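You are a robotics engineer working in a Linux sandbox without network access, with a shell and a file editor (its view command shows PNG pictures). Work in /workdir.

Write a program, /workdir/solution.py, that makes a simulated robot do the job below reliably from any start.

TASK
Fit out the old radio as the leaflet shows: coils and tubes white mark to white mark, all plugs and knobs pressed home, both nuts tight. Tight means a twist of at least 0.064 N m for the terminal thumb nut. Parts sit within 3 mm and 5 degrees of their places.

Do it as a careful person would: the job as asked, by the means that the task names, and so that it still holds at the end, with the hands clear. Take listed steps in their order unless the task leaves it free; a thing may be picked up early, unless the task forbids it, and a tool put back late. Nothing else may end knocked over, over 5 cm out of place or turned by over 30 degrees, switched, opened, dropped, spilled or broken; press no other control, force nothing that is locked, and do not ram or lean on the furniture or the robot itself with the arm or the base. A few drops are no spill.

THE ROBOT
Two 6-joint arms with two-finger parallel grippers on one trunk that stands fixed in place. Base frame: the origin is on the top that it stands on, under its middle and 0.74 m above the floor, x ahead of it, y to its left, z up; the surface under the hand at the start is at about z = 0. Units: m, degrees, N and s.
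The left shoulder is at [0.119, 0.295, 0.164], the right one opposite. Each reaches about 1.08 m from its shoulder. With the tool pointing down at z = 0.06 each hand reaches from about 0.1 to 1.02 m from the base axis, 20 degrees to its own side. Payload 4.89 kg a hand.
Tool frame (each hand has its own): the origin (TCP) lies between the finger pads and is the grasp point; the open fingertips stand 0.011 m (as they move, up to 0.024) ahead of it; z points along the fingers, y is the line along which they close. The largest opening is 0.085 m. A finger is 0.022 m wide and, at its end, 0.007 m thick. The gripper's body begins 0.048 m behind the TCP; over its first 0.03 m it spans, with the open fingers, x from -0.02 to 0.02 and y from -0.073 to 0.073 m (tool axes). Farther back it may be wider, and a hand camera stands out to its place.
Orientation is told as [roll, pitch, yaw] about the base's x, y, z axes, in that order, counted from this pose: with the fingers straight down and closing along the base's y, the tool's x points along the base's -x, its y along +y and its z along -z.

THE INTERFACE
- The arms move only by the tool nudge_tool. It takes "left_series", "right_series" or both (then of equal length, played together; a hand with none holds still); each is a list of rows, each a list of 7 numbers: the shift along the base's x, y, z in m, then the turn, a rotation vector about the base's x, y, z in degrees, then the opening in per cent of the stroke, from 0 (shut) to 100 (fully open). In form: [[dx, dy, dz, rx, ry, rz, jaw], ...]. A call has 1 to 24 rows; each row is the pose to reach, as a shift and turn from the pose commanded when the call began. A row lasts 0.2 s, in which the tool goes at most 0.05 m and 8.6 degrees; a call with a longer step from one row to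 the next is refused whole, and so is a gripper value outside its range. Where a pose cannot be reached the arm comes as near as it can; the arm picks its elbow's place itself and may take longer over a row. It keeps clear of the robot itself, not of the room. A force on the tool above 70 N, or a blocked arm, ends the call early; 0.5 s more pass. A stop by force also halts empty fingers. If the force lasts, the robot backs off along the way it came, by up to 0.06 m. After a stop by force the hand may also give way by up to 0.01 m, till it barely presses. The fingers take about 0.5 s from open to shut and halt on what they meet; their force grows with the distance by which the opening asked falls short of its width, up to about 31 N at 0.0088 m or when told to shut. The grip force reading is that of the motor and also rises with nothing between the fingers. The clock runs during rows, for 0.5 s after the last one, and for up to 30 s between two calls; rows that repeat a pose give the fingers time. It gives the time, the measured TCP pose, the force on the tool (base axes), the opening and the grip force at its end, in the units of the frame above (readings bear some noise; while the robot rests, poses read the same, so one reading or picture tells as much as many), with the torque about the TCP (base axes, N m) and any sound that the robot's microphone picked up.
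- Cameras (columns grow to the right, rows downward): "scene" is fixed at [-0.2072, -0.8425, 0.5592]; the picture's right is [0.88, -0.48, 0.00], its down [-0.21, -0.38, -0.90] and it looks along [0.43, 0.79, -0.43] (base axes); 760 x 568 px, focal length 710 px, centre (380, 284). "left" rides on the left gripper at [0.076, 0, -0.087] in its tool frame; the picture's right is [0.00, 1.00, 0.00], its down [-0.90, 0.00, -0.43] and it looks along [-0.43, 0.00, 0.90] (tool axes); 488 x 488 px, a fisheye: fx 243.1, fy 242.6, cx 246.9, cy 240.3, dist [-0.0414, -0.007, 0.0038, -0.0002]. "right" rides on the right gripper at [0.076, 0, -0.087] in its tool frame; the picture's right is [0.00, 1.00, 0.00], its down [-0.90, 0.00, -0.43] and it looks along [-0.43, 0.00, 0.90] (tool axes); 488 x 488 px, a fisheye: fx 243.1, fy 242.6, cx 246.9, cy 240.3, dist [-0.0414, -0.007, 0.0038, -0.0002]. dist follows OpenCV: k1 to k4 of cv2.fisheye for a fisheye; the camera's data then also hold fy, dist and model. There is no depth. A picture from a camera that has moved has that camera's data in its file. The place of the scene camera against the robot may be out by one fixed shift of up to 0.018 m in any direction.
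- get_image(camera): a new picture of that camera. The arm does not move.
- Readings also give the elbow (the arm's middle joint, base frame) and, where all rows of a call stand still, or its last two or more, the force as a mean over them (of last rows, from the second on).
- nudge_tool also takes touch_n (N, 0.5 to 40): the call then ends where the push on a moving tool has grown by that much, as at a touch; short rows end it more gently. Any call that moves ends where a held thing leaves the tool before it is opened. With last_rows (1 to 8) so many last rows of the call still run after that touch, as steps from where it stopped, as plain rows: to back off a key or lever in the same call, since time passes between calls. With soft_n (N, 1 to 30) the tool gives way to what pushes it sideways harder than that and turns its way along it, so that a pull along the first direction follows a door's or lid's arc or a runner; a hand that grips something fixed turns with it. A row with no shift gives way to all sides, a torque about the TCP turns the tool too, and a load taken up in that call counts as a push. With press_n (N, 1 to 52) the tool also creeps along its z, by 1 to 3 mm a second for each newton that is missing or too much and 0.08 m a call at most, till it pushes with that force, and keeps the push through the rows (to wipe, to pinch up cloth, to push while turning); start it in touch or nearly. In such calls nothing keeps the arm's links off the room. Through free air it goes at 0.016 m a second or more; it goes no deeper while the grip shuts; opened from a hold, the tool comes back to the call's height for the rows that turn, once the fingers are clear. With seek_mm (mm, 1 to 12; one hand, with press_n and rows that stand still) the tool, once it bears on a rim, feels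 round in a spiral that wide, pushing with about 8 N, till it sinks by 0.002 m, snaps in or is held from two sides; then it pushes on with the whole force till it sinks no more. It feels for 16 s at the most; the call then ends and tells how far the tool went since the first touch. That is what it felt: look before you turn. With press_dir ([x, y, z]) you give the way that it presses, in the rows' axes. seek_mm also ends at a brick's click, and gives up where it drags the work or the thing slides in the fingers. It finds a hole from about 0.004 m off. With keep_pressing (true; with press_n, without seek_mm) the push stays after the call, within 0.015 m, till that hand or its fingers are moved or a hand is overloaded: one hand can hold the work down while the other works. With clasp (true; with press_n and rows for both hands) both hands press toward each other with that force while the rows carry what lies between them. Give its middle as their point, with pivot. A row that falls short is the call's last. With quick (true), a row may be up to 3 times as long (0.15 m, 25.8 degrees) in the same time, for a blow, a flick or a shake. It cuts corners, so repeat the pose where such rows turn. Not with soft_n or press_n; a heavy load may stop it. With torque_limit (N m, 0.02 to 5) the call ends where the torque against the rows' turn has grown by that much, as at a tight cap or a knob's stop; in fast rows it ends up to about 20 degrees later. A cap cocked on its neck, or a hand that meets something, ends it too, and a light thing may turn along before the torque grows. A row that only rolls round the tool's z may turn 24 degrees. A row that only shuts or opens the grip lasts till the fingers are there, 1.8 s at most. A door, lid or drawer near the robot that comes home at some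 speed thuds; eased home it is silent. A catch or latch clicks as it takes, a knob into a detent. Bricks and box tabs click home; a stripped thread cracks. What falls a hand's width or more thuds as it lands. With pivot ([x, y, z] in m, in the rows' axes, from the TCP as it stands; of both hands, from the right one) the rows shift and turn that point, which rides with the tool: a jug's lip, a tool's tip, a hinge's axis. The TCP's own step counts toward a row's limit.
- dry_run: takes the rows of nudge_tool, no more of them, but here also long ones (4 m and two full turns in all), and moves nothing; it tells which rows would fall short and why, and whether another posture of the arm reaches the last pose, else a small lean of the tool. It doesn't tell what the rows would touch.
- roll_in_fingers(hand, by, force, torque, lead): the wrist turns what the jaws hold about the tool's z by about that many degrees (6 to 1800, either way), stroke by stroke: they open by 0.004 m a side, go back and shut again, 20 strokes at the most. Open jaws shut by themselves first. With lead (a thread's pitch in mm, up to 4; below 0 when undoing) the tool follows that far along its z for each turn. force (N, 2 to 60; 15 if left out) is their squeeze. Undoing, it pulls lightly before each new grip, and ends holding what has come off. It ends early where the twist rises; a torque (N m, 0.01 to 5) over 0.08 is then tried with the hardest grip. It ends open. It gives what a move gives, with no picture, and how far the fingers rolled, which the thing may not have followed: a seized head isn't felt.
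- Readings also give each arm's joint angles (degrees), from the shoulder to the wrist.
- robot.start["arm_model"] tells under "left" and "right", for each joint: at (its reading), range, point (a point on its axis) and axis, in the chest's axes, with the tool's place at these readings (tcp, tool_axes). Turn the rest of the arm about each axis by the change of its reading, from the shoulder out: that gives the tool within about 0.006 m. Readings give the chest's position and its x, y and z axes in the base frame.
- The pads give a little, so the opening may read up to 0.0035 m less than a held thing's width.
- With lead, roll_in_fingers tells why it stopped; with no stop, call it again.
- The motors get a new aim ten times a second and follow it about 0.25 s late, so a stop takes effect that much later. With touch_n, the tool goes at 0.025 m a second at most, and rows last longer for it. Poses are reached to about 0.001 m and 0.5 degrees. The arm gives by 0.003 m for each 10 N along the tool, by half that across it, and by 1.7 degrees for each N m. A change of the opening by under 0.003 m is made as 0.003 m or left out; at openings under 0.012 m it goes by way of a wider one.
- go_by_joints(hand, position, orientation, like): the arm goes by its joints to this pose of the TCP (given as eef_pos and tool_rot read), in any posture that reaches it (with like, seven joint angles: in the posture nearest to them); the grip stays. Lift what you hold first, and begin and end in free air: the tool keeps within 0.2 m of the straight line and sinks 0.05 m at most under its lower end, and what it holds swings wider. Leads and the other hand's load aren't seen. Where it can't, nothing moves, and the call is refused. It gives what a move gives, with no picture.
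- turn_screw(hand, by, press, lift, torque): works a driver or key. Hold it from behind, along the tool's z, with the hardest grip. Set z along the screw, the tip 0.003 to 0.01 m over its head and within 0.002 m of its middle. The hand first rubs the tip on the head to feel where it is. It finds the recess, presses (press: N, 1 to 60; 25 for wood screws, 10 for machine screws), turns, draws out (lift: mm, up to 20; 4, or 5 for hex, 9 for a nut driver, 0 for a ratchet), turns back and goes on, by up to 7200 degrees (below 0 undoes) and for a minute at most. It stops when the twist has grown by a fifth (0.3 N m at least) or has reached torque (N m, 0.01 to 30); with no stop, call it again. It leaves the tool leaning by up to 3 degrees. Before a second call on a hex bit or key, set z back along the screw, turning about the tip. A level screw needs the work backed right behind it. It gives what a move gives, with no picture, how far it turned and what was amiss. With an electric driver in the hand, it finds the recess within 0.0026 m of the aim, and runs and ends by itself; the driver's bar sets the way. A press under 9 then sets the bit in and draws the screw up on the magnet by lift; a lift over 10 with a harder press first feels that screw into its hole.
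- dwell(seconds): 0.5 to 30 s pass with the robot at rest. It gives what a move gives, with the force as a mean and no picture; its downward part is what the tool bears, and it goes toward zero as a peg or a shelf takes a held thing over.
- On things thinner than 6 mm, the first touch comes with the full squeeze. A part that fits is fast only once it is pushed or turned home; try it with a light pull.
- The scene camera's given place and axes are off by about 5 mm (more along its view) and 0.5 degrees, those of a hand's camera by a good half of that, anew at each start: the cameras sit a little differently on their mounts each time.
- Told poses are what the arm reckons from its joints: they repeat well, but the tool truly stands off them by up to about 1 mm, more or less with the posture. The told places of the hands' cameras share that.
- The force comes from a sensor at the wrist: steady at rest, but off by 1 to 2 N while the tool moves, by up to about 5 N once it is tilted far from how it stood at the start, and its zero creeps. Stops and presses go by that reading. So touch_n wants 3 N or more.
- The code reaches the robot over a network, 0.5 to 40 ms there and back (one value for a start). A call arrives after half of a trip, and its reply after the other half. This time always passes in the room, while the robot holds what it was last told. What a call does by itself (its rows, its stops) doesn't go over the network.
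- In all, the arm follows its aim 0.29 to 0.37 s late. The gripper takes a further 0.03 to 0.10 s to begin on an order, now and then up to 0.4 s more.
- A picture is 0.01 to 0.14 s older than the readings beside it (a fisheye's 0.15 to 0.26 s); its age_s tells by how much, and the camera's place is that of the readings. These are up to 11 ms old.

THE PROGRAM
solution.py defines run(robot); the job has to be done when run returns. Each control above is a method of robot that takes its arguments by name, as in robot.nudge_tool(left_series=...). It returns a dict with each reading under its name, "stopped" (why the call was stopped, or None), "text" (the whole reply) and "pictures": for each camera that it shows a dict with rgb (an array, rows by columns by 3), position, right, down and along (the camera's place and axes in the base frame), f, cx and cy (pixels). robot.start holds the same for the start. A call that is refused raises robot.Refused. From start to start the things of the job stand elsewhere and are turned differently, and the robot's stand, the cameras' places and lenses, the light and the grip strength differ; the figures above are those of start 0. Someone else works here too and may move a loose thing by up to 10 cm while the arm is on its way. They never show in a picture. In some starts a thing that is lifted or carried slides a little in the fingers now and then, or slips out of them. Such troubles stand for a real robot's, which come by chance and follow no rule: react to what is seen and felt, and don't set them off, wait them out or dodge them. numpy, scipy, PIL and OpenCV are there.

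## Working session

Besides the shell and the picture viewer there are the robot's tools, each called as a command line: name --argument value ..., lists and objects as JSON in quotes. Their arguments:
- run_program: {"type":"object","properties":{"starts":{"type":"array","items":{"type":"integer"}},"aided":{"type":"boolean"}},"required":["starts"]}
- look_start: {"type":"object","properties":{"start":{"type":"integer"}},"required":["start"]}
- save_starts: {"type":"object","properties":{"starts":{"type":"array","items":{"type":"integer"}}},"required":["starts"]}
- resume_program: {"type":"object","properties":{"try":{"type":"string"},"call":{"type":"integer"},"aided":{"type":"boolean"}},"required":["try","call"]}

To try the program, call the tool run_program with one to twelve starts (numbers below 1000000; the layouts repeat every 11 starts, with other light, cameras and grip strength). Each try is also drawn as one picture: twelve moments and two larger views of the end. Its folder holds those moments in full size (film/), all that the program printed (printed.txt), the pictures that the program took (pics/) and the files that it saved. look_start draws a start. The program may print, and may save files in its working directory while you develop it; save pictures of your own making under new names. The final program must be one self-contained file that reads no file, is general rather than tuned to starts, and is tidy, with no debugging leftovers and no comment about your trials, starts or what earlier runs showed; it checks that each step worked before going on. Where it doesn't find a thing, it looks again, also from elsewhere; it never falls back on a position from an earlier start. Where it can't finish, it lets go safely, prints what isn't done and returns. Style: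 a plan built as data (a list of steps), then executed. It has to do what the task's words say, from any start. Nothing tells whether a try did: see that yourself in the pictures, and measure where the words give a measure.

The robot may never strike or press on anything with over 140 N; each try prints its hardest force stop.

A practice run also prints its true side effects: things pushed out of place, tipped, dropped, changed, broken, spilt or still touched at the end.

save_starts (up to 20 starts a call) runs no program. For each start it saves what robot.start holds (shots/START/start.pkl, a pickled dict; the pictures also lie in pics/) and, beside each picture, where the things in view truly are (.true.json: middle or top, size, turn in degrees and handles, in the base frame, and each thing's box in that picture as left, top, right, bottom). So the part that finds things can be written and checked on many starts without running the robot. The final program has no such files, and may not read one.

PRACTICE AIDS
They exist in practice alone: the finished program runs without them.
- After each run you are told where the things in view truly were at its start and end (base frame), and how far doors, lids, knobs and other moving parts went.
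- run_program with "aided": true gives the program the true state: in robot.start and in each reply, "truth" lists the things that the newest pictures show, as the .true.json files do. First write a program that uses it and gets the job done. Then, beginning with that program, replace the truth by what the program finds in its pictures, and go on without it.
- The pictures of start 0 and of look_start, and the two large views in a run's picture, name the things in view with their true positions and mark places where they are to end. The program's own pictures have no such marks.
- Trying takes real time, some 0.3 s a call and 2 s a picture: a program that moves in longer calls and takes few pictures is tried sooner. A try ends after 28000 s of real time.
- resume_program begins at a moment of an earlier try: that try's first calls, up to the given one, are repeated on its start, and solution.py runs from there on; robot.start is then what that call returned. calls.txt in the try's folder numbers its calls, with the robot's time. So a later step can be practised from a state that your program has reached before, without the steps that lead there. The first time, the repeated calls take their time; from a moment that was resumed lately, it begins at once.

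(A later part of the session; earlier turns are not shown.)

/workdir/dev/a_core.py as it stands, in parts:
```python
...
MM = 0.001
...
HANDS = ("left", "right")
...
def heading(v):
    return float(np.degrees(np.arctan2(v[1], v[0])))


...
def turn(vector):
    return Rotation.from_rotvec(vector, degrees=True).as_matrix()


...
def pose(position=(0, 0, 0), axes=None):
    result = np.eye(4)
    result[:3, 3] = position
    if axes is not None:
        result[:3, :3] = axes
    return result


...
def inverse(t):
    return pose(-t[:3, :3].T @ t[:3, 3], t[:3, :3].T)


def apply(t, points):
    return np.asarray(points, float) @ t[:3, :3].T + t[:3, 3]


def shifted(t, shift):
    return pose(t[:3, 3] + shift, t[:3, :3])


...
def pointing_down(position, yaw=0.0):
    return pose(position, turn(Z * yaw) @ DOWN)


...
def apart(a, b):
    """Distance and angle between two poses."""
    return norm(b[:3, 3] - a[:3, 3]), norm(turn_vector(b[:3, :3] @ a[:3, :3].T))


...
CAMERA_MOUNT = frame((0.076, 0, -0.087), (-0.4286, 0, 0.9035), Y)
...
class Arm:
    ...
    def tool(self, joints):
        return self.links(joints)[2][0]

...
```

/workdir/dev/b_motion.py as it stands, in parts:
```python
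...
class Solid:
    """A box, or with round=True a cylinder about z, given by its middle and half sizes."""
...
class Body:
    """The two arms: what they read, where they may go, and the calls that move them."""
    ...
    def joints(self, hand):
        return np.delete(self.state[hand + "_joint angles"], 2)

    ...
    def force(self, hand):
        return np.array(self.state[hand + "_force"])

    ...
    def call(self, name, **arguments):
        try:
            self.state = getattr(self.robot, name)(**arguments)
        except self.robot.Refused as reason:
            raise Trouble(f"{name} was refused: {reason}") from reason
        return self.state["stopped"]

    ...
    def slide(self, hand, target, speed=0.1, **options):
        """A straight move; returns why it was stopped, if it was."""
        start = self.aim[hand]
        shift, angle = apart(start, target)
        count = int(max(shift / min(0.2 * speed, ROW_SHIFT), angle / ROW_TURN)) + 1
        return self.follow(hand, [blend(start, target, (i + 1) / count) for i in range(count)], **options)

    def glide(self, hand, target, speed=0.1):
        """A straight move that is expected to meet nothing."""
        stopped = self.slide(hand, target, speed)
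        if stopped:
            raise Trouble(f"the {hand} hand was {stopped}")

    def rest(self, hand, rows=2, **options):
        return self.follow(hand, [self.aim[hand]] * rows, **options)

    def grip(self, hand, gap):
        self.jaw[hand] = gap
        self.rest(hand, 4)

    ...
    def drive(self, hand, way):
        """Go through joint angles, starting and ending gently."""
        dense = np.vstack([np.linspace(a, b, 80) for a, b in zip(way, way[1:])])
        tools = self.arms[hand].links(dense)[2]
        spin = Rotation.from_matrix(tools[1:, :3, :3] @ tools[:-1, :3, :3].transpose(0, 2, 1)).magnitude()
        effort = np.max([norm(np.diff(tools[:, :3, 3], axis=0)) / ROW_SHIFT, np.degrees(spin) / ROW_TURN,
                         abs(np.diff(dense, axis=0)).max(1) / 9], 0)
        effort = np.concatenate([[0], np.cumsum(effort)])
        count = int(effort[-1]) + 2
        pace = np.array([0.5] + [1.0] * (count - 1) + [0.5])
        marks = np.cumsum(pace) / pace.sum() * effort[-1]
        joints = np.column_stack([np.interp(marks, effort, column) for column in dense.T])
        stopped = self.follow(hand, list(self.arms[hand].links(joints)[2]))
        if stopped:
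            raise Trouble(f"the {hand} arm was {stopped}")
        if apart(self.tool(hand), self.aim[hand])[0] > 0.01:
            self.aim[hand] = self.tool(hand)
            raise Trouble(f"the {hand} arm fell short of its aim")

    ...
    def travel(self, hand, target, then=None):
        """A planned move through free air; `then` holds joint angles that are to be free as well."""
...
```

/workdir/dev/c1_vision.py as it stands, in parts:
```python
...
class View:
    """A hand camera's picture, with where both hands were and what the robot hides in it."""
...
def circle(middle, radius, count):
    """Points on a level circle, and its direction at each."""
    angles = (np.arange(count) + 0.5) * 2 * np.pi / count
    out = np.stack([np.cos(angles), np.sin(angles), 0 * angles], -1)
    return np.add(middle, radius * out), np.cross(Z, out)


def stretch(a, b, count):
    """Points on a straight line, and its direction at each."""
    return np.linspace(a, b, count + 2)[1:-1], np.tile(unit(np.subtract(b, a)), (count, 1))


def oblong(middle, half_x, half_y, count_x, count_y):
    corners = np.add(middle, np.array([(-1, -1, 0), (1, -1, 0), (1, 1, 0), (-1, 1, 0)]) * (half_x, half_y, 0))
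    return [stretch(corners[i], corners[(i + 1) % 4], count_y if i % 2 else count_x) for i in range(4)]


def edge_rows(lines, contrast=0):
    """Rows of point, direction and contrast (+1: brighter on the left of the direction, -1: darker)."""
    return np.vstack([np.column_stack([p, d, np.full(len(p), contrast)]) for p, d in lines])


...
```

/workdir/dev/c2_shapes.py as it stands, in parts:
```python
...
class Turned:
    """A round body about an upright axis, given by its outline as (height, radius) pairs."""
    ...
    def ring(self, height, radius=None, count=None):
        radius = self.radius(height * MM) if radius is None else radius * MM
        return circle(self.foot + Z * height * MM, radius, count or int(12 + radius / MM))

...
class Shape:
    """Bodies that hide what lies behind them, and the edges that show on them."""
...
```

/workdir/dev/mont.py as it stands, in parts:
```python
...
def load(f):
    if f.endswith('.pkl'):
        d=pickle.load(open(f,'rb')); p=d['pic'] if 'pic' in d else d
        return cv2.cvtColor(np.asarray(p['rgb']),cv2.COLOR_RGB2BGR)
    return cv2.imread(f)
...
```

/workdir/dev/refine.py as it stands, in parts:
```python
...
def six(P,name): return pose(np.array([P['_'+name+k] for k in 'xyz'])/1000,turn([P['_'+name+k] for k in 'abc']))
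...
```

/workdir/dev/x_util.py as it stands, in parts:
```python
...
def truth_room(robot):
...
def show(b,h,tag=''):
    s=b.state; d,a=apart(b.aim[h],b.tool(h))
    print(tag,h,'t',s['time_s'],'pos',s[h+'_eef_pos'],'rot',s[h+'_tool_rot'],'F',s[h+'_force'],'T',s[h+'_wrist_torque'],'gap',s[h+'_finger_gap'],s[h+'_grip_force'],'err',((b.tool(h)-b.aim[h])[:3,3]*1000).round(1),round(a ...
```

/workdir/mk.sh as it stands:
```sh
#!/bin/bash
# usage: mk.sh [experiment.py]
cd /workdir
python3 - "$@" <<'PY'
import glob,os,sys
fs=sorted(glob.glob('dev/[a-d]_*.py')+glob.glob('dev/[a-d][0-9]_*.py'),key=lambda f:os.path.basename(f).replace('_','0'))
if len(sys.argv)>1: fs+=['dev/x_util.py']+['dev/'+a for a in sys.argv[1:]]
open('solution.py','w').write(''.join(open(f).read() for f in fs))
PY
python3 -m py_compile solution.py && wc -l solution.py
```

View /workdir/pics/m1.png

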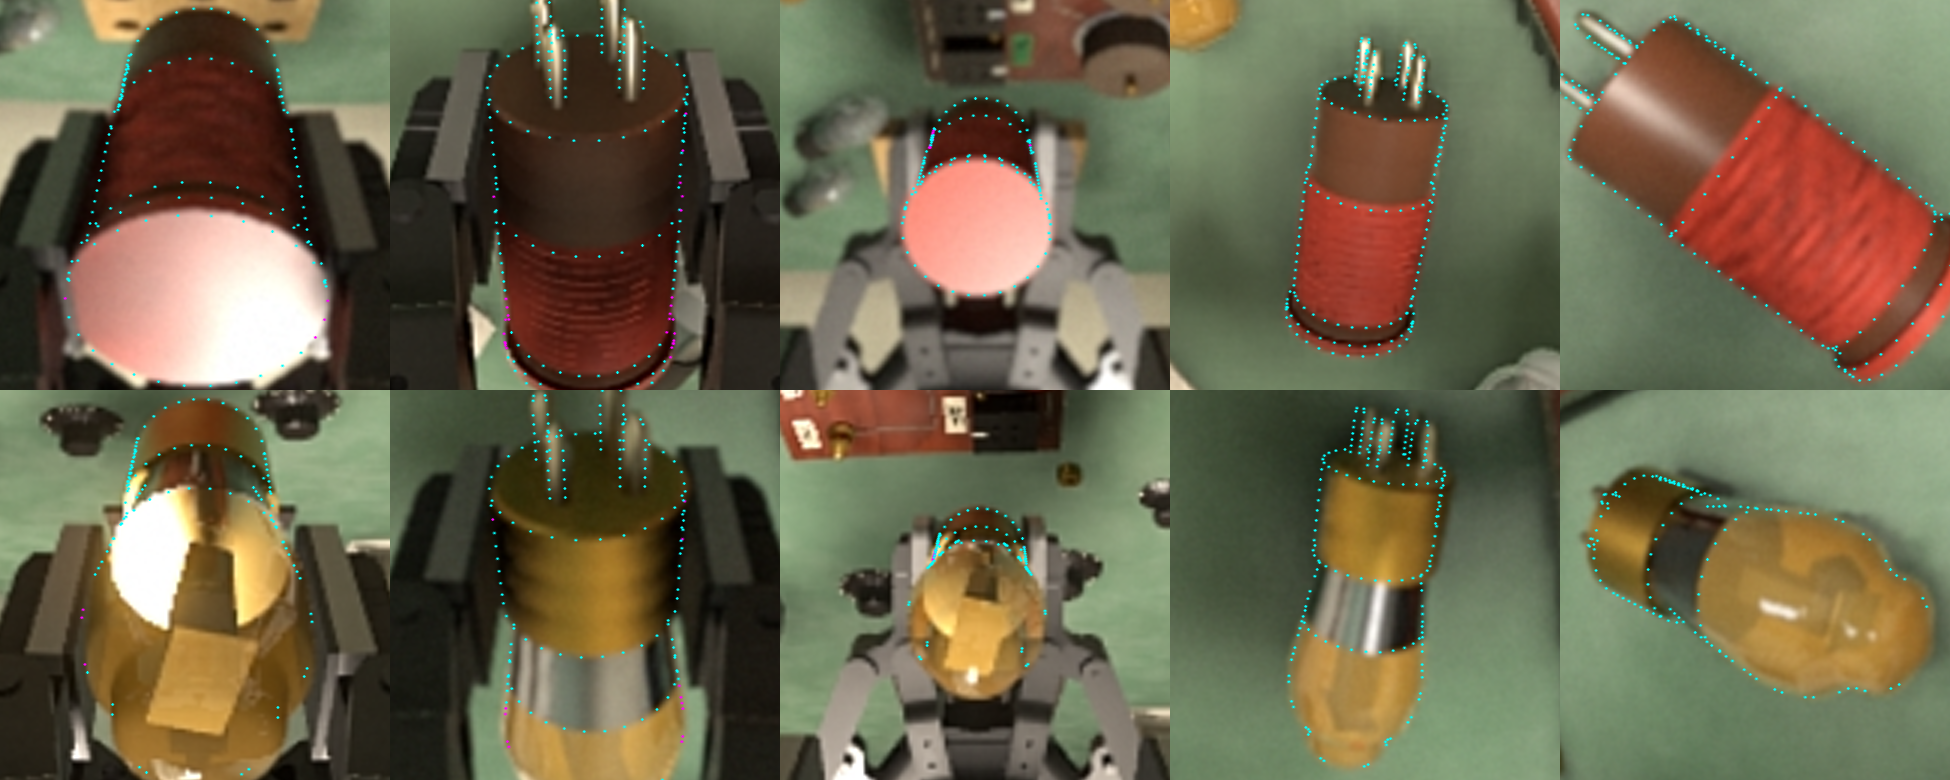

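View /workdir/pics/m2.png

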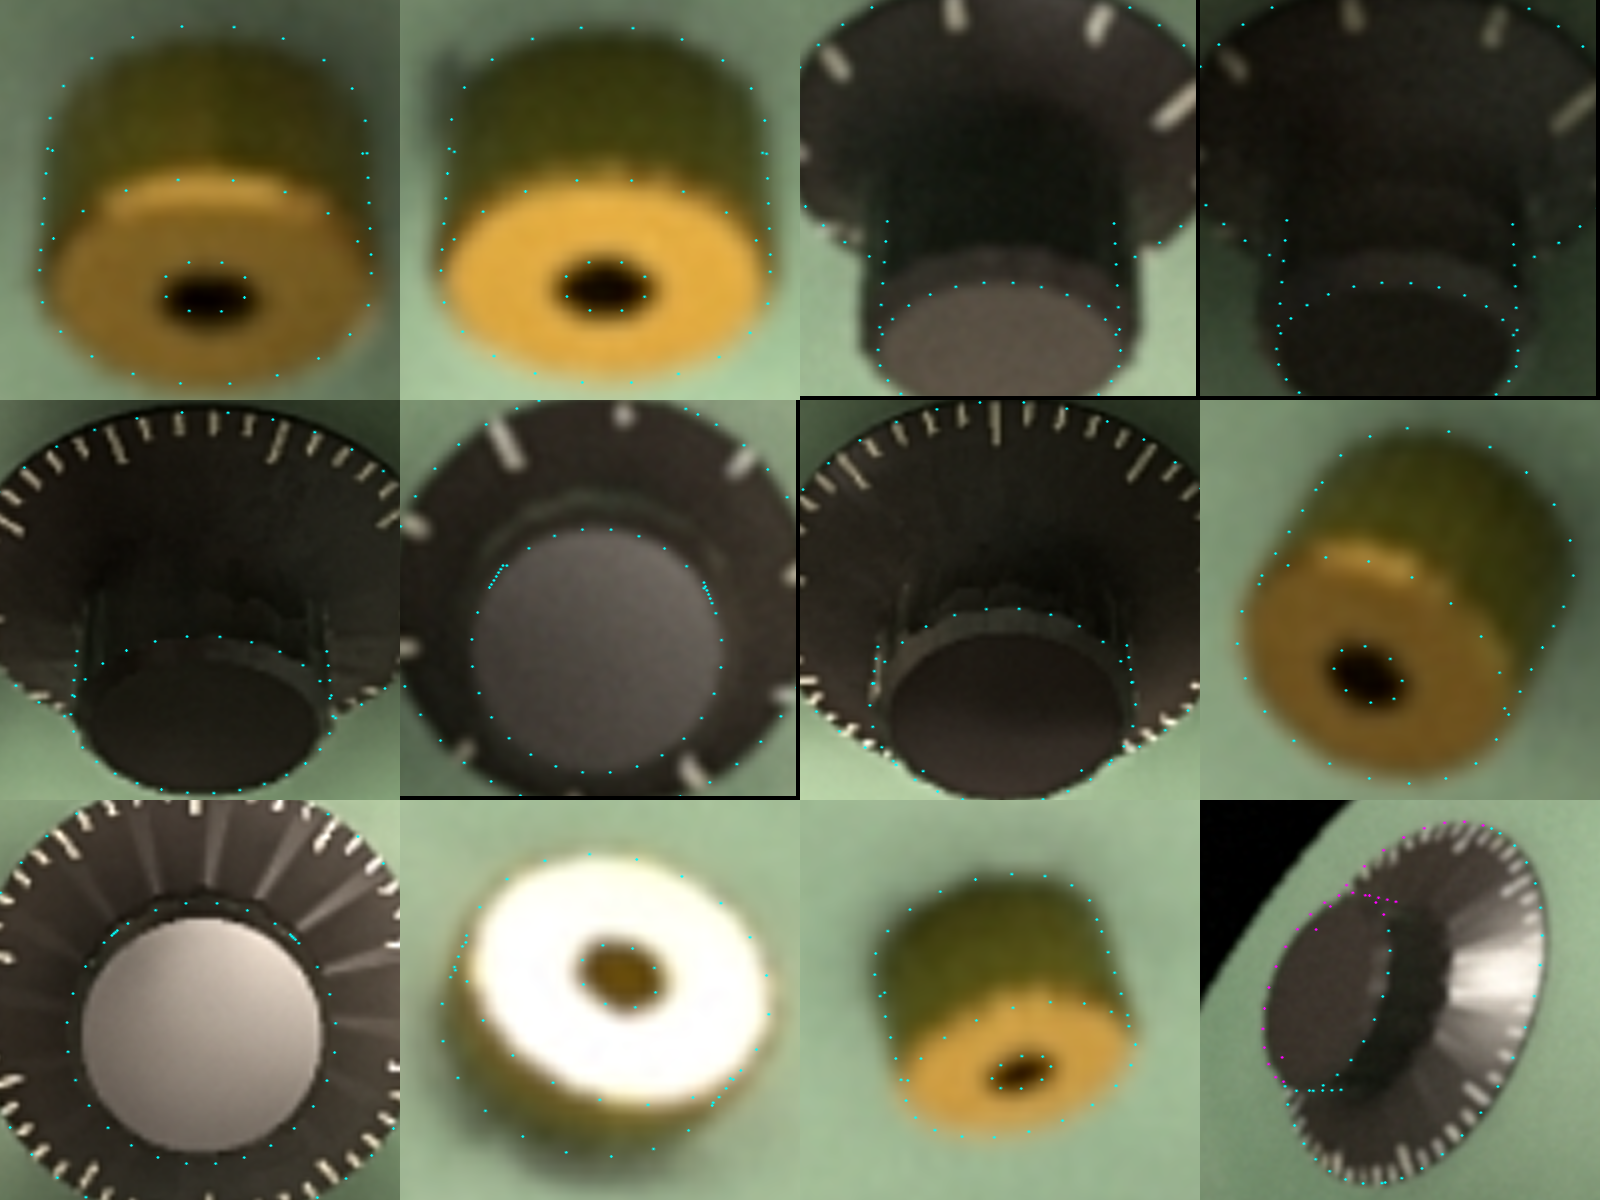

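```bash
cd /workdir && cat >> dev/c2_shapes.py <<'EOF'


BOARD, SOCKET_TOP = (180, 88, 25), 41
SOCKETS = [((i - 2.5) * 56, 52) for i in range(6)]
DRUMS = [((-128, -42), 29, 51), ((-42, -42), 29, 51), ((40, -46), 19, 39)]
POSTS, COLLAR_TOP, POST_TOP = [(100, -48), (150, -48)], 37, 48
PIN_OFFSET, PIN_LENGTH, SHAFT_LENGTH = 5.66, 14, 15


def block(x, y, half_x, half_y, top):
    return Solid(pose(np.array((x, y, top / 2)) * MM), np.array((half_x, half_y, top / 2)) * MM)


def patch(x, y, z, half_x, half_y, count_x, count_y):
    return oblong(np.array((x, y, z)) * MM, half_x * MM, half_y * MM, count_x, count_y)


def radio_shape():
    """The radio: x runs along the row of sockets, whose white marks face -y."""
    bodies, plain, bright, dark = [block(0, 0, *BOARD)], [], [], []
    for index, (x, y) in enumerate(SOCKETS):
        bodies.append(block(x, y, 19, 19, SOCKET_TOP))
        plain += patch(x, y, SOCKET_TOP, 19, 19, 4, 4)
        bright += patch(x, y - 15.15, SOCKET_TOP + 0.1, 2.25, 4.6, 2, 2)
        (plain if index in (0, 2, 3) else bright).extend(patch(x, y - 29, BOARD[2] + 0.3, 16.3, 6.5, 5, 3))
        for u, (v, radius) in itertools.product((-1, 1), ((-1, 1.8), (1, 1.5))):
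            hole = np.array((x + u * PIN_OFFSET, y + v * PIN_OFFSET, SOCKET_TOP))
            dark.append(circle(hole * MM, radius * MM, 4))
    for at, radius, top in DRUMS:
        drum = Turned([(27, radius), (top, radius)], at, 7)
        bodies += [drum, Turned([(top, 3), (top + SHAFT_LENGTH - 2, 3)], at, 4)]
        plain.append(drum.ring(top, count=30))
    for x, y in POSTS:
        post = Turned([(BOARD[2], 8.9), (28, 8.9), (28, 7), (COLLAR_TOP, 7)], (x, y), 20)
        bodies += [post, Turned([(COLLAR_TOP, 2.2), (POST_TOP - 2, 2.2)], (x, y), 4)]
        plain += [post.ring(BOARD[2], count=10), post.ring(COLLAR_TOP, count=10)]
        bright += patch(x, y - 22.1, BOARD[2] + 0.3, 14.7, 6.2, 5, 3)
    return Shape(bodies, edge_rows(plain), edge_rows(bright, 1), edge_rows(dark, -1))


def plug_shape(outline, rings):
    """A coil or tube: z runs from the foot of its base to its top, x toward the white mark."""
    body = Turned(outline, spacing=3)
    pins = [Turned([(-PIN_LENGTH, 0.7), (2.5 - PIN_LENGTH, radius), (0, radius)],
                   (u * PIN_OFFSET, v * PIN_OFFSET), 2)
            for (u, radius), v in itertools.product(((1, 1.8), (-1, 1.3)), (-1, 1))]
    corners = np.array([(outline[0][1] + 0.2, y, z) for y, z in ((2.9, 1), (2.9, 16.4), (-2.9, 16.4), (-2.9, 1))])
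    mark = [stretch(a * MM, b * MM, count) for a, b, count in zip(corners, corners[1:], (7, 2, 7))]
    return Shape([body] + pins, edge_rows([body.ring(*ring) for ring in rings]), edge_rows(mark, 1))


def round_shape(outline, rings):
    body = Turned(outline)
    return Shape([body], edge_rows([body.ring(*ring) for ring in rings]))


RADIO = radio_shape()
COIL = plug_shape([(0, 15.8), (22.5, 15.8), (22.5, 16.5), (57.5, 16.5), (57.5, 15.8), (62.3, 15.8),
                   (62.3, 18), (65.5, 18)], [(0,), (22.5, 16.5), (57.5, 16.5), (62.3, 18), (65.5,)])
TUBE = plug_shape([(0, 15), (24, 15), (24, 12.4), (34, 14.4), (43.2, 16), (52, 17.3), (60, 18.4), (66, 18.3),
                   (72, 16.2), (78, 11.8), (84, 11.3), (89, 7), (91, 0)], [(0,), (24, 15), (43.2,)])
DIAL = round_shape([(0, 35), (1.6, 35), (10, 17.3), (23, 17.3), (25, 15.3)], [(1.6, 35, 60), (25, 15.3, 30)])
KNOB = round_shape([(0, 21), (1, 21), (8, 11.6), (23, 11.6), (25, 10.2)], [(1, 21, 50), (25, 10.2, 30)])
NUT = round_shape([(0, 8.8), (10.8, 8.8)], [(0,), (10.8,), (10.8, 2.3, 8)])
EOF
cat runs/006_start6/calls.txt | cut -c1-150 | sed -n 1,60p
```

```text
1 2.9 s nudge_tool
2 3.7 s nudge_tool
3 3.8 s get_image
4 5.4 s nudge_tool
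5 6.9 s nudge_tool
6 8.5 s nudge_tool
7 9.8 s nudge_tool
8 10.6 s nudge_tool
9 10.6 s get_image
10 15.8 s nudge_tool
11 17.2 s nudge_tool
12 21.0 s nudge_tool
13 22.7 s nudge_tool
14 23.5 s nudge_tool
15 23.5 s get_image
16 24.4 s nudge_tool
17 24.4 s get_image
18 26.7 s nudge_tool
19 28.3 s nudge_tool
20 29.2 s nudge_tool
21 29.2 s get_image
22 30.8 s nudge_tool
23 32.1 s nudge_tool
24 33.7 s nudge_tool
25 34.6 s nudge_tool
26 34.6 s get_image
27 35.5 s nudge_tool
28 38.5 s nudge_tool
29 39.4 s nudge_tool
30 39.4 s get_image
31 40.2 s nudge_tool
32 42.5 s nudge_tool
33 43.3 s nudge_tool
34 43.3 s get_image
35 44.2 s nudge_tool
36 46.4 s nudge_tool
37 47.3 s nudge_tool
38 47.3 s get_image
39 48.2 s nudge_tool
40 50.6 s nudge_tool
41 51.5 s nudge_tool
42 51.5 s get_image
43 54.7 s nudge_tool
44 56.2 s nudge_tool
45 58.7 s nudge_tool
46 63.8 s nudge_tool
47 65.5 s nudge_tool
48 66.4 s nudge_tool
49 66.4 s get_image
50 67.6 s nudge_tool
51 68.5 s nudge_tool
52 68.5 s get_image
53 69.4 s nudge_tool
54 70.2 s nudge_tool
55 71.0 s nudge_tool
56 71.9 s nudge_tool
57 72.8 s nudge_tool
58 73.6 s nudge_tool
59 74.4 s nudge_tool
60 75.3 s nudge_tool
```

```bash
cd /workdir && cat >> dev/x_util.py <<'EOF'
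def look(b,h,mounts,name=None,**extra):
    r=b.robot.get_image(camera=h); pic=r['pictures'][h]
    tools={k:b.tool(k) for k in HANDS}
    if name: pickle.dump({'pic':pic,'hand':h,'tool':tools,'gap':{k:b.gap(k) for k in HANDS},'joints':{k:b.joints(k) for k in HANDS},'truth':r.get('truth'),**extra},open(f'{name}.pkl','wb'))
    balls=np.vstack([np.concatenate(b.arms[k].balls(b.joints(k),b.gap(k)),1)[0] for k in HANDS])
    v=View(pic,h,tools,balls,mounts); v.truth=r.get('truth'); return v
def extra(b):
    print('   ',{k:v for k,v in b.state.items() if k not in ('text','pictures','truth') and not k.startswith(('left_','right_','chest','time')) and 'allow a turn' not in k and v is not None},flush=True)
EOF
python3 - <<'EOF'
import sys; sys.path.insert(0,'/workdir/dev')
from refine import *
PR=pickle.load(open('/workdir/dev/Pradio.pkl','rb')); m={h:CAMERA_MOUNT@six(PR,h) for h in HANDS}
inB=pickle.load(open('/workdir/dev/in_red.pkl','rb'))
s6=pickle.load(open('/workdir/shots/6/start.pkl','rb'))
hdr=f"""
MOUNTS={{h:np.array(v) for h,v in {({h:m[h].tolist() for h in HANDS})!r}.items()}}
ARM_MODEL={s6['arm_model']!r}
TRUTH6={__import__('json').load(open('/workdir/shots/6/pics/000_right.true.json'))['things']!r}
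IN_RED=np.array({inB.tolist()!r})
"""
open('/workdir/dev/k6.py','w').write(hdr)
EOF
cat > dev/e3.py <<'EOF'

def run(robot):
    t0=time.time(); print(list(robot.start.keys()))
    robot.start.setdefault('arm_model',ARM_MODEL); robot.start['truth']=TRUTH6
    room,things=truth_room(robot); b=Body(robot,room); B='right'; b.jaw[B]=0
    del room.solids['red radio coil0']
    RT=pose((0.28578,0.02622,0),turn(Z*-87.85))@pose((0,0.00245,0)); inB=IN_RED
    def refit(name,blockers=()):
        v=look(b,B,MOUNTS,name)
        T,s,_=fit(RADIO,RT,[v],[0.003,0.003,0.0005,0.1,0.1,1],blockers=blockers); d=inverse(RT)@T
        print('radio',(d[:3,3]*1000).round(2),heading(d[:3,0]),s); return T
    RT=refit('above',[Solid(b.tool(B)@inB@pose((0,0,0.033)),(0.018,0.018,0.033),True)])
    def seat(e): return RT@pose((-0.028+e[0]*MM,0.052+e[1]*MM,0.041),turn(Z*(-90+e[2])))@inverse(inB)
    def rep(tag,TB): show(b,B,f'{tag} d={((b.tool(B)-TB)[:3,3]*1000).round(1)}'); extra(b)
    for e in ((2.5,0,0),(0,0,9),(0,1.5,0),(0,0,5),(-1,0,0),(0,0,0)):
        TB=seat(e); b.glide(B,shifted(TB,0.016*Z))
        b.slide(B,shifted(TB,0.002*Z),0.005,touch_n=6); rep(f'touch {e}',seat((0,0,0)))
        if e!=(0,0,0):
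            b.slide(B,shifted(TB,0.017*Z),0.02); rep('out',seat((0,0,0)))
    h0=(b.tool(B)[2,3]-TB[2,3])*1000
    for mm in np.arange(h0-2,-16,-2):
        st=b.slide(B,shifted(TB,mm/1000*Z)); rep(f'{mm:.1f}',TB)
        if st or b.force(B)[2]>29: break
    look(b,B,MOUNTS,'in')
    b.glide(B,b.tool(B)); b.grip(B,0.05); rep('open',TB)
    b.glide(B,shifted(TB,0.05*Z)); v=look(b,B,MOUNTS,'after'); print([u for u in v.truth if 'red' in u['name'] or 'bread' in u['name']])
    S=RT@pose((-0.028,0.052,0.041)); top=pose(apply(S,(0,0,0.0655+0.024)),TB[:3,:3])
    b.grip(B,0); b.glide(B,shifted(top,0.012*Z)); b.slide(B,shifted(top,-0.006*Z),0.006,touch_n=5); rep('top',top)
    b.rest(B,6,press_n=35); rep('pressed',top); print(b.state['text'])
    b.glide(B,shifted(top,0.04*Z)); b.grip(B,0.085); v=look(b,B,MOUNTS,'after2'); print([u for u in v.truth if 'red' in u['name'] or 'bread' in u['name']])
    room.solids['red']=[Solid(S@pose((0,0,0.033)),(0.019,0.019,0.033),True)]
    print('wall',time.time()-t0,'sim',b.state['time_s'])
    def pick(name,i,shape,z,gap,tag,yaw):
        c=np.array(things[name][i]['centre'])*(1,1,0); T=pose(c); G=pointing_down(c+Z*z,yaw)
        b.travel(B,shifted(G,0.06*Z)); v=look(b,B,MOUNTS,tag+'_hover')
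        T,s,_=fit(shape,T,[v],[0.003,0.003,0.0003,0,0,0]); print(tag,'fit',(T[:3,3]-c)*1000,s)
        G=pointing_down(T[:3,3]*(1,1,0)+Z*z,yaw); b.grip(B,gap); b.glide(B,G); show(b,B,'down'); b.grip(B,0); show(b,B,'grip')
        del room.solids[f'{name}{i}']; inH=inverse(G)@T
        b.glide(B,shifted(G,0.06*Z)); v=look(b,B,MOUNTS,tag+'_held',part=inH)
        T2,s,_=fit(shape,inH,[v],[0.002,0.002,0.0005,0.5,0.5,0],carrier=B); print('in hand',((inverse(inH)@T2)[:3,3]*1000).round(2),s)
        b.load[B]=np.array([[*apply(inH,(0,0,0.012)),shape.bodies[0].half[0]]]); return inH,G
    # dial
    for name,i,shape,z,gap,tag,k in (('tuning dial',1,DIAL,0.0335,0.05,'dial',1),('filament knob',0,KNOB,0.033,0.04,'knob',2)):
        inH,G=pick(name,i,shape,z,gap,tag,0)
        def seat(e): return pointing_down(apply(RT,np.array((DRUMS[k][0][0]+e[0],DRUMS[k][0][1]+e[1],DRUMS[k][2]))*MM)+Z*z,0)
        b.travel(B,shifted(seat((0,0)),0.06*Z))
        RT=refit(tag+'_above',[Solid(b.tool(B)@inH@pose((0,0,0.012)),shape.bodies[0].half,True)]+room.solids['red'])
        for e in ((3,0),(0,2),(-1.2,0),(0,0)) if k==1 else ((0,0),):
            TB=seat(e); b.glide(B,shifted(TB,0.017*Z))
            b.slide(B,shifted(TB,0.002*Z),0.005,touch_n=6); rep(f'touch {e}',seat((0,0)))
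            if e!=(0,0): b.slide(B,shifted(TB,0.018*Z),0.02); rep('out',seat((0,0)))
        h0=(b.tool(B)[2,3]-TB[2,3])*1000
        for mm in np.arange(h0-2,-16,-2):
            st=b.slide(B,shifted(TB,mm/1000*Z)); rep(f'{mm:.1f}',TB)
            if st or b.force(B)[2]>29: break
        look(b,B,MOUNTS,tag+'_in'); b.glide(B,b.tool(B)); b.grip(B,gap); b.load[B]=None
        b.glide(B,shifted(TB,0.06*Z)); v=look(b,B,MOUNTS,tag+'_after'); print([u for u in v.truth if name==u['name'] or 'bread' in u['name']])
        print('wall',time.time()-t0,'sim',b.state['time_s'])
    z=0.0255; inH,G=pick('terminal thumb nut',1,NUT,z,0.035,'nut',0)
    TB=pointing_down(apply(RT,np.array((*POSTS[0],COLLAR_TOP))*MM)+Z*z,0)
    b.travel(B,shifted(TB,0.06*Z)); RT=refit('nut_above',room.solids['red'])
    TB=pointing_down(apply(RT,np.array((*POSTS[0],COLLAR_TOP))*MM)+Z*z,0)
    b.glide(B,shifted(TB,0.016*Z)); b.slide(B,TB,0.005,touch_n=4); rep('nut touch',TB); look(b,B,MOUNTS,'nut_on')
    for by,lead in ((360,1.0),(720,1.0)):
        b.call('roll_in_fingers',hand=B,by=by,lead=lead,torque=0.08); rep('rolled',TB); print(b.state['text']); b.aim[B]=b.tool(B)
        v=look(b,B,MOUNTS,f'nut_{by}'); print([u for u in v.truth if 'nut' in u['name'] or 'bread' in u['name']])
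        print('wall',time.time()-t0,'sim',b.state['time_s'])
EOF
./mk.sh k6.py e3.py
```

```text
863 solution.py
```

resume_program --try "006_start6" --call 48 --aided true

```text
start 6: the program crashed; ended at 119 s after 44 calls; force stops 0; side effects: none; picture: runs/007_start6/film.png
truly, at the start (base frame, m): breadboard radio middle [0.288, 0.026, 0.033], turned -88.0 degrees; green radio coil middle [0.136, 0.286, 0.017], turned 155.0 degrees; red radio coil middle [0.429, 0.171, 0.017], turned 152.0 degrees; detector tube middle [0.428, 0.067, 0.017], turned 169.0 degrees; amplifier tube middle [0.344, 0.476, 0.017], turned 119.0 degrees; amplifier tube middle [0.485, 0.402, 0.017], turned -39.0 degrees; amplifier tube middle [0.444, 0.284, 0.017], turned -41.0 degrees; tuning dial middle [0.234, -0.389, 0.013], turned -70.0 degrees; tuning dial middle [0.407, -0.354, 0.013], turned 8.0 degrees; filament knob middle [0.474, -0.23, 0.013], turned 29.0 degrees; terminal thumb nut middle [0.486, -0.06, 0.006], turned 106.0 degrees; terminal thumb nut middle [0.395, -0.201, 0.006], turned 85.0 degrees; leaflet middle [0.62, 0.066, 0.133], turned -89.0 degrees; tube holder middle [0.333, 0.355, 0.01], turned -90.0 degrees
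truly, at the end (base frame, m): breadboard radio middle [0.288, 0.026, 0.033], turned -88.0 degrees; green radio coil middle [0.136, 0.286, 0.017], turned 155.0 degrees; red radio coil middle [0.339, 0.056, 0.068], turned -88.0 degrees; detector tube middle [0.428, 0.067, 0.017], turned 169.0 degrees; amplifier tube middle [0.344, 0.476, 0.017], turned 119.0 degrees; amplifier tube middle [0.485, 0.402, 0.017], turned -39.0 degrees; amplifier tube middle [0.444, 0.284, 0.017], turned -41.0 degrees; tuning dial middle [0.234, -0.389, 0.013], turned -70.0 degrees; tuning dial middle [0.407, -0.354, 0.013], turned 8.0 degrees; filament knob middle [0.474, -0.23, 0.013], turned 29.0 degrees; terminal thumb nut middle [0.486, -0.06, 0.006], turned 106.0 degrees; terminal thumb nut middle [0.395, -0.201, 0.006], turned 85.0 degrees; wheel peg board middle [0.333, -0.73, 0.01], turned -90.0 degrees; tube holder middle [0.333, 0.355, 0.01], turned -90.0 degrees; leaflet middle [0.62, 0.066, 0.133], turned -89.0 degrees
 far along as the tool got
    {'stopped': "stopped in row 13 (right hand): the force on the tool changed by as much as was asked; the commanded pose now lies on the row's line, as far along as the tool got", 'stopped in row 13 (right hand)': "the force on the tool changed by as much as was asked; the commanded pose now lies on the row's line, as far along as the tool got"}
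pressed d=[0.5 0.3 0.9] right t 111.6 pos [0.3398, 0.0565, 0.1314] rot [-0.3, -0.4, -75.0] F [-2.7, -4.1, 29.7] T [-0.13, 0.05, -0.02] gap 0.0 21.1 err [0. 0. 0.] 0.0 
    {}
time_s: 111.6
left_eef_pos: [0.3542, 0.2029, 0.3893]
left_tool_rot: [0.0, 0.0, -92.6]
left_force: [-0.7, -0.3, -0.5]
left_mean force: [-0.59, -0.26, -0.67]
left_wrist_torque: [0.02, -0.1, -0.01]
left_finger_gap: 0.0847
left_grip_force: 0.0
left_joint angles: [15.0, -20.0, 0.0, 100.0, 80.0, 90.0, -77.6]
left_elbow: [-0.0819, 0.4512, 0.5629]
right_eef_pos: [0.3398, 0.0565, 0.1314]
right_tool_rot: [-0.3, -0.4, -75.0]
right_force: [-2.7, -4.1, 29.7]
right_mean force: [-3.18, -4.89, 28.08]
right_wrist_torque: [-0.13, 0.05, -0.02]
right_finger_gap: 0.0
right_grip_force: 21.1
right_joint angles: [45.6, 14.0, 0.0, 107.1, 120.6, 90.1, 120.6]
right_elbow: [0.127, -0.3422, 0.576]
right joints allow a turn about the tool's z of: [50.0, -290.0]
chest position: [0.0, -0.0, 0.1639]
chest axes: [[1.0, 0.0, 0.0004], [0.0, 1.0, 0.0001], [-0.0004, -0.0001, 1.0]]
[{'name': 'breadboard radio', 'centre': [0.288, 0.026, 0.033], 'size': [0.36, 0.176, 0.066], 'yaw': -88.0, 'tilt': 0, 'foot_top_z': [0.0, 0.066]}, {'name': 'red radio coil', 'centre': [0.339, 0.056, 0.068], 'size': [0.036, 0.036, 0.079], 'yaw': -88.0, 'tilt': 0, 'foot_top_z': [0.028, 0.108]}]
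wall 140.67044925689697 sim 114.7
Traceback (most recent call last):
  File "solution.py", line 840, in run
    inH,G=pick(name,i,shape,z,gap,tag,0)
          ~~~~^^^^^^^^^^^^^^^^^^^^^^^^^^
  File "solution.py", line 831, in pick
    b.travel(B,shifted(G,0.06*Z)); v=look(b,B,MOUNTS,tag+'_hover')
    ~~~~~~~~^^^^^^^^^^^^^^^^^^^^^
  File "solution.py", line 470, in travel
    self.drive(hand, way)
    ~~~~~~~~~~^^^^^^^^^^^
  File "solution.py", line 439, in drive
    raise Trouble(f"the {hand} arm fell short of its aim")
<run_path>.Trouble: the right arm fell short of its aim
```

```bash
cd /workdir; cut -c1-260 runs/007_start6/printed.txt | grep -v "^    {}" | head -48; tail -5 runs/007_start6/calls.txt
```

```text
['stopped', 'text', 'time_s', 'left_eef_pos', 'left_tool_rot', 'left_force', 'left_mean force', 'left_wrist_torque', 'left_finger_gap', 'left_grip_force', 'left_joint angles', 'left_elbow', 'right_eef_pos', 'right_tool_rot', 'right_force', 'right_mean force', 
radio [-0.02  0.1  -0.04] -0.04679421321371774 0.45956016167803904
touch (2.5, 0, 0) d=[ 0.4 -2.5 13.5] right t 69.6 pos [0.3397, 0.0538, 0.1064] rot [-0.7, 0.0, -74.9] F [0.0, -0.1, 0.8] T [0.01, -0.01, 0.0] gap 0.0354 30.4 err [0. 0. 0.] 0.0 stopped in row 7 (right hand): the force on the tool changed by as much as was aske
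    {'stopped': "stopped in row 7 (right hand): the force on the tool changed by as much as was asked; the commanded pose now lies on the row's line, as far along as the tool got", 'stopped in row 7 (right hand)': "the force on the tool changed by as much as w
out d=[ 0.3 -2.7 16.8] right t 70.4 pos [0.3396, 0.0536, 0.1097] rot [-0.7, 0.0, -74.9] F [0.1, 0.1, -0.1] T [-0.02, 0.02, -0.01] gap 0.0354 29.8 err [ 0.2 -0.3 -0.2] 0.18 
touch (0, 0, 9) d=[-0.2  0.5 13.7] right t 73.4 pos [0.3391, 0.0568, 0.1066] rot [-0.3, -0.1, -65.9] F [-0.4, -0.3, 0.8] T [0.03, -0.03, 0.01] gap 0.0354 29.8 err [0. 0. 0.] 0.0 stopped in row 7 (right hand): the force on the tool changed by as much as was ask
    {'stopped': "stopped in row 7 (right hand): the force on the tool changed by as much as was asked; the commanded pose now lies on the row's line, as far along as the tool got", 'stopped in row 7 (right hand)': "the force on the tool changed by as much as w
out d=[ 0.2 -0.6 16.5] right t 74.2 pos [0.3395, 0.0557, 0.1094] rot [-0.9, -0.4, -65.9] F [-0.2, 0.1, -0.2] T [-0.04, 0.0, -0.02] gap 0.0354 29.6 err [ 0.2 -0.7 -0.5] 0.46 
touch (0, 1.5, 0) d=[ 0.9 -0.  12. ] right t 77.3 pos [0.3402, 0.0563, 0.1049] rot [-1.0, -0.4, -75.0] F [-1.3, 0.4, 1.1] T [-0.01, 0.06, 0.0] gap 0.0354 29.6 err [0. 0. 0.] 0.0 stopped in row 8 (right hand): the force on the tool changed by as much as was ask
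    {'stopped': "stopped in row 8 (right hand): the force on the tool changed by as much as was asked; the commanded pose now lies on the row's line, as far along as the tool got", 'stopped in row 8 (right hand)': "the force on the tool changed by as much as w
out d=[ 2.3  0.5 16.6] right t 78.4 pos [0.3416, 0.0568, 0.1095] rot [-0.4, 0.1, -75.0] F [-0.4, -0.1, -0.2] T [0.0, -0.05, -0.02] gap 0.0354 29.9 err [ 0.8  0.4 -0.4] 0.26 
touch (0, 0, 5) d=[-0.  -0.4 12.4] right t 81.3 pos [0.3393, 0.0559, 0.1053] rot [-0.5, 0.0, -69.9] F [-0.3, 0.0, 0.5] T [-0.06, -0.01, -0.04] gap 0.0354 29.5 err [0. 0. 0.] 0.0 stopped in row 8 (right hand): the force on the tool changed by as much as was ask
    {'stopped': "stopped in row 8 (right hand): the force on the tool changed by as much as was asked; the commanded pose now lies on the row's line, as far along as the tool got", 'stopped in row 8 (right hand)': "the force on the tool changed by as much as w
out d=[ 0.3 -0.3 17.1] right t 82.3 pos [0.3396, 0.056, 0.11] rot [-0.5, 0.1, -69.8] F [-0.1, 0.1, -0.2] T [-0.04, -0.01, -0.02] gap 0.0354 29.9 err [ 0.3 -0.4  0.1] 0.27 
touch (-1, 0, 0) d=[ 0.7  1.7 13.6] right t 85.1 pos [0.34, 0.058, 0.1065] rot [-0.5, 0.0, -75.1] F [-0.2, -0.1, 0.6] T [0.0, -0.02, -0.01] gap 0.0354 29.4 err [0. 0. 0.] 0.0 stopped in row 7 (right hand): the force on the tool changed by as much as was asked;
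    {'stopped': "stopped in row 7 (right hand): the force on the tool changed by as much as was asked; the commanded pose now lies on the row's line, as far along as the tool got", 'stopped in row 7 (right hand)': "the force on the tool changed by as much as w
out d=[-0.1  0.5 16.6] right t 85.9 pos [0.3392, 0.0568, 0.1095] rot [-0.5, 0.1, -75.1] F [0.0, 0.3, -0.2] T [-0.05, 0.01, -0.01] gap 0.0354 29.2 err [-0.1 -0.5 -0.4] 0.24 
touch (0, 0, 0) d=[ 0.1 -0.5 12. ] right t 89.0 pos [0.3394, 0.0558, 0.1049] rot [-0.5, 0.0, -75.1] F [-0.9, 0.3, 0.4] T [-0.16, -0.04, -0.01] gap 0.0354 29.8 err [0. 0. 0.] 0.0 stopped in row 8 (right hand): the force on the tool changed by as much as was ask
    {'stopped': "stopped in row 8 (right hand): the force on the tool changed by as much as was asked; the commanded pose now lies on the row's line, as far along as the tool got", 'stopped in row 8 (right hand)': "the force on the tool changed by as much as w
10.0 d=[ 0.1 -0.4 11.9] right t 89.8 pos [0.3394, 0.0559, 0.1048] rot [-0.5, 0.0, -74.8] F [-1.1, -0.8, 5.3] T [-0.03, 0.02, -0.1] gap 0.0354 29.9 err [ 0.1 -0.4  1.9] 0.21 
8.0 d=[ 0.2 -0.3 11.9] right t 90.7 pos [0.3395, 0.056, 0.1048] rot [-0.5, 0.0, -74.8] F [-1.3, -1.8, 10.5] T [-0.08, 0.1, -0.14] gap 0.0354 30.2 err [ 0.2 -0.3  3.9] 0.21 
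6.0 d=[ 0.3 -0.1 11.5] right t 91.5 pos [0.3396, 0.0562, 0.1044] rot [-0.6, -0.1, -74.8] F [-2.2, -1.9, 14.4] T [-0.21, 0.13, -0.13] gap 0.0354 29.7 err [ 0.3 -0.1  5.5] 0.18 
4.0 d=[ 0.3  0.2 10.1] right t 92.5 pos [0.3396, 0.0565, 0.103] rot [-0.5, -0.2, -75.0] F [-1.3, -2.2, 14.5] T [-0.17, -0.02, -0.13] gap 0.0354 29.7 err [0.3 0.2 6.1] 0.13 
2.0 d=[0.6 0.6 7.1] right t 93.4 pos [0.3399, 0.0569, 0.1] rot [-0.5, -0.3, -75.3] F [-2.0, -2.4, 13.9] T [-0.1, 0.14, -0.25] gap 0.0354 29.8 err [0.6 0.6 5.1] 0.39 
0.0 d=[0.5 0.7 7. ] right t 94.2 pos [0.3398, 0.057, 0.0999] rot [-0.4, -0.3, -75.4] F [-1.2, -3.0, 17.1] T [-0.15, 0.11, -0.25] gap 0.0354 29.8 err [0.5 0.7 7. ] 0.5 
-2.0 d=[0.1 0.9 6.3] right t 95.1 pos [0.3394, 0.0572, 0.0992] rot [-0.4, -0.3, -75.3] F [-1.8, -2.7, 20.0] T [-0.16, 0.08, -0.25] gap 0.0354 29.2 err [0.1 0.9 8.3] 0.42 
-4.0 d=[0.2 0.7 5.4] right t 95.9 pos [0.3395, 0.057, 0.0983] rot [-0.4, -0.1, -75.3] F [-2.3, -1.6, 21.8] T [-0.1, 0.06, -0.27] gap 0.0354 29.4 err [0.2 0.7 9.4] 0.36 
-6.0 d=[-0.   0.4  0.3] right t 96.8 pos [0.3393, 0.0567, 0.0932] rot [-0.3, 0.0, -75.4] F [-2.3, -2.1, 17.7] T [-0.04, 0.09, -0.3] gap 0.0354 30.0 err [-0.   0.4  6.3] 0.51 
    {'heard': 'snap'}
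-8.0 d=[-0.   0.5  0.3] right t 97.6 pos [0.3393, 0.0568, 0.0932] rot [-0.3, 0.0, -75.4] F [-1.9, -4.5, 18.7] T [-0.03, 0.04, -0.31] gap 0.0354 29.5 err [-0.   0.5  8.3] 0.51 
-10.0 d=[0.1 0.5 0.3] right t 98.5 pos [0.3394, 0.0568, 0.0932] rot [-0.3, 0.0, -75.4] F [-2.9, -5.5, 23.7] T [-0.08, 0.06, -0.3] gap 0.0354 29.8 err [ 0.1  0.5 10.3] 0.51 
-12.0 d=[0.2 0.4 0.1] right t 99.3 pos [0.3395, 0.0567, 0.093] rot [-0.2, 0.1, -75.3] F [-4.3, -6.0, 28.6] T [-0.05, 0.07, -0.22] gap 0.0354 29.5 err [ 0.2  0.4 12.1] 0.53 
-14.0 d=[ 0.5  0.5 -0.8] right t 100.2 pos [0.3398, 0.0568, 0.0921] rot [-0.1, 0.2, -75.0] F [-4.7, -4.1, 30.4] T [-0.06, 0.02, -0.11] gap 0.0354 29.6 err [ 0.5  0.5 13.2] 0.55 
open d=[ 0.5  0.5 -0.7] right t 102.7 pos [0.3398, 0.0568, 0.0922] rot [0.0, 0.2, -75.0] F [-0.4, 0.1, 0.4] T [-0.02, -0.05, 0.0] gap 0.05 0.2 err [0.  0.  0.1] 0.1 
[{'name': 'breadboard radio', 'centre': [0.288, 0.026, 0.033], 'size': [0.36, 0.176, 0.066], 'yaw': -88.0, 'tilt': 0, 'foot_top_z': [0.0, 0.066]}, {'name': 'red radio coil', 'centre': [0.339, 0.056, 0.068], 'size': [0.036, 0.036, 0.079], 'yaw': -88.0, 'tilt': 
top d=[ 0.1 -0.1  1.2] right t 109.8 pos [0.3394, 0.0561, 0.1317] rot [-0.6, -0.3, -75.0] F [0.0, -0.2, 1.1] T [0.03, -0.02, -0.02] gap 0.0 21.6 err [0. 0. 0.] 0.0 stopped in row 13 (right hand): the force on the tool changed by as much as was asked; the comma
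    {'stopped': "stopped in row 13 (right hand): the force on the tool changed by as much as was asked; the commanded pose now lies on the row's line, as far along as the tool got", 'stopped in row 13 (right hand)': "the force on the tool changed by as much as
pressed d=[0.5 0.3 0.9] right t 111.6 pos [0.3398, 0.0565, 0.1314] rot [-0.3, -0.4, -75.0] F [-2.7, -4.1, 29.7] T [-0.13, 0.05, -0.02] gap 0.0 21.1 err [0. 0. 0.] 0.0 
time_s: 111.6
left_eef_pos: [0.3542, 0.2029, 0.3893]
left_tool_rot: [0.0, 0.0, -92.6]
left_force: [-0.7, -0.3, -0.5]
left_mean force: [-0.59, -0.26, -0.67]
left_wrist_torque: [0.02, -0.1, -0.01]
left_finger_gap: 0.0847
left_grip_force: 0.0
left_joint angles: [15.0, -20.0, 0.0, 100.0, 80.0, 90.0, -77.6]
left_elbow: [-0.0819, 0.4512, 0.5629]
88 111.6 s nudge_tool
89 112.7 s nudge_tool
90 114.7 s nudge_tool
91 114.8 s get_image
92 118.8 s nudge_tool
```

View /workdir/runs/007_start6/film.png

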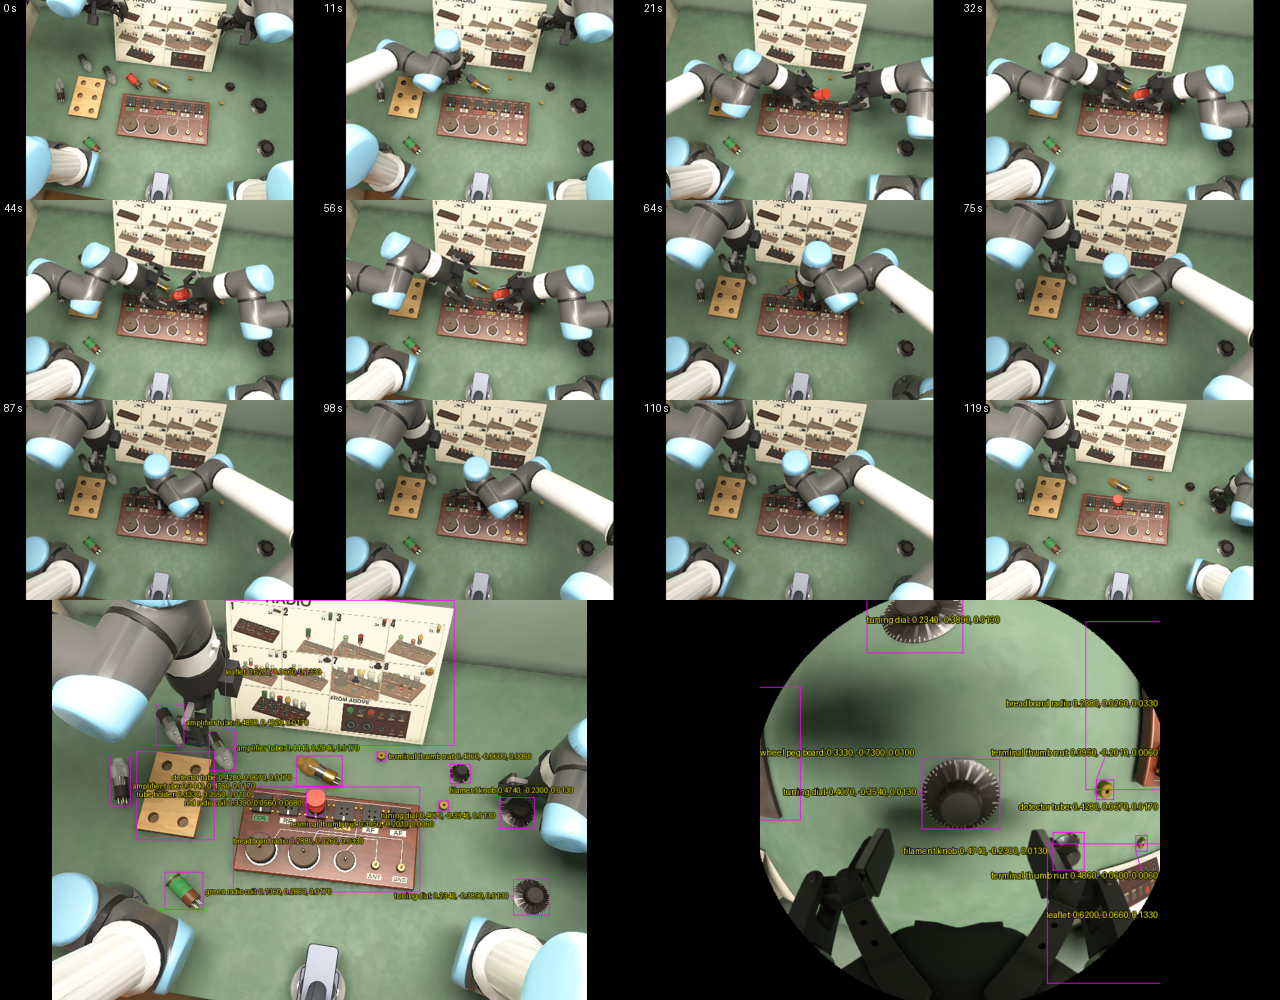

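```bash
cd /workdir && python3 - <<'EOF'
s=open('dev/b_motion.py').read()
s=s.replace('''        if apart(self.tool(hand), self.aim[hand])[0] > 0.01:
            self.aim[hand] = self.tool(hand)
''','''        if apart(self.tool(hand), self.aim[hand])[0] > 0.003:
            print("LAG", apart(self.tool(hand), self.aim[hand]), self.state["text"][-600:])
            self.rest(hand, 1)
            print("LAG2", apart(self.tool(hand), self.aim[hand]))
        if apart(self.tool(hand), self.aim[hand])[0] > 0.01:
            self.aim[hand] = self.tool(hand)
''')
open('dev/b_motion.py','w').write(s)
s=open('dev/e3.py').read()
a=s.index("    RT=refit('above'"); b_=s.index("    def pick(")
s=s[:a]+"""    def rep(tag,TB): show(b,B,f'{tag} d={((b.tool(B)-TB)[:3,3]*1000).round(1)} {b.state.get("heard")}')
    room.solids['red']=[]
"""+s[b_:]
s=s.replace("; b.jaw[B]=0","").replace("    del room.solids['red radio coil0']\n","").replace("print(list(robot.start.keys()))","")
s=s.replace("if st or b.force(B)[2]>29: break","if st or b.force(B)[2]>29 or b.state.get('heard'): break")
s=s.replace("for by,lead in ((360,1.0),(720,1.0)):","for by,lead in ((360,1.0),(720,1.0),(721,1.0)):").replace("print(b.state['text']); b.aim[B]","extra(b); b.aim[B]")
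open('dev/e4.py','w').write(s)
EOF
sed -i "s/s\['stopped'\] or ''/(s['stopped'] or '')[:50]/" dev/x_util.py; ./mk.sh k6.py e4.py
```

```text
847 solution.py
```

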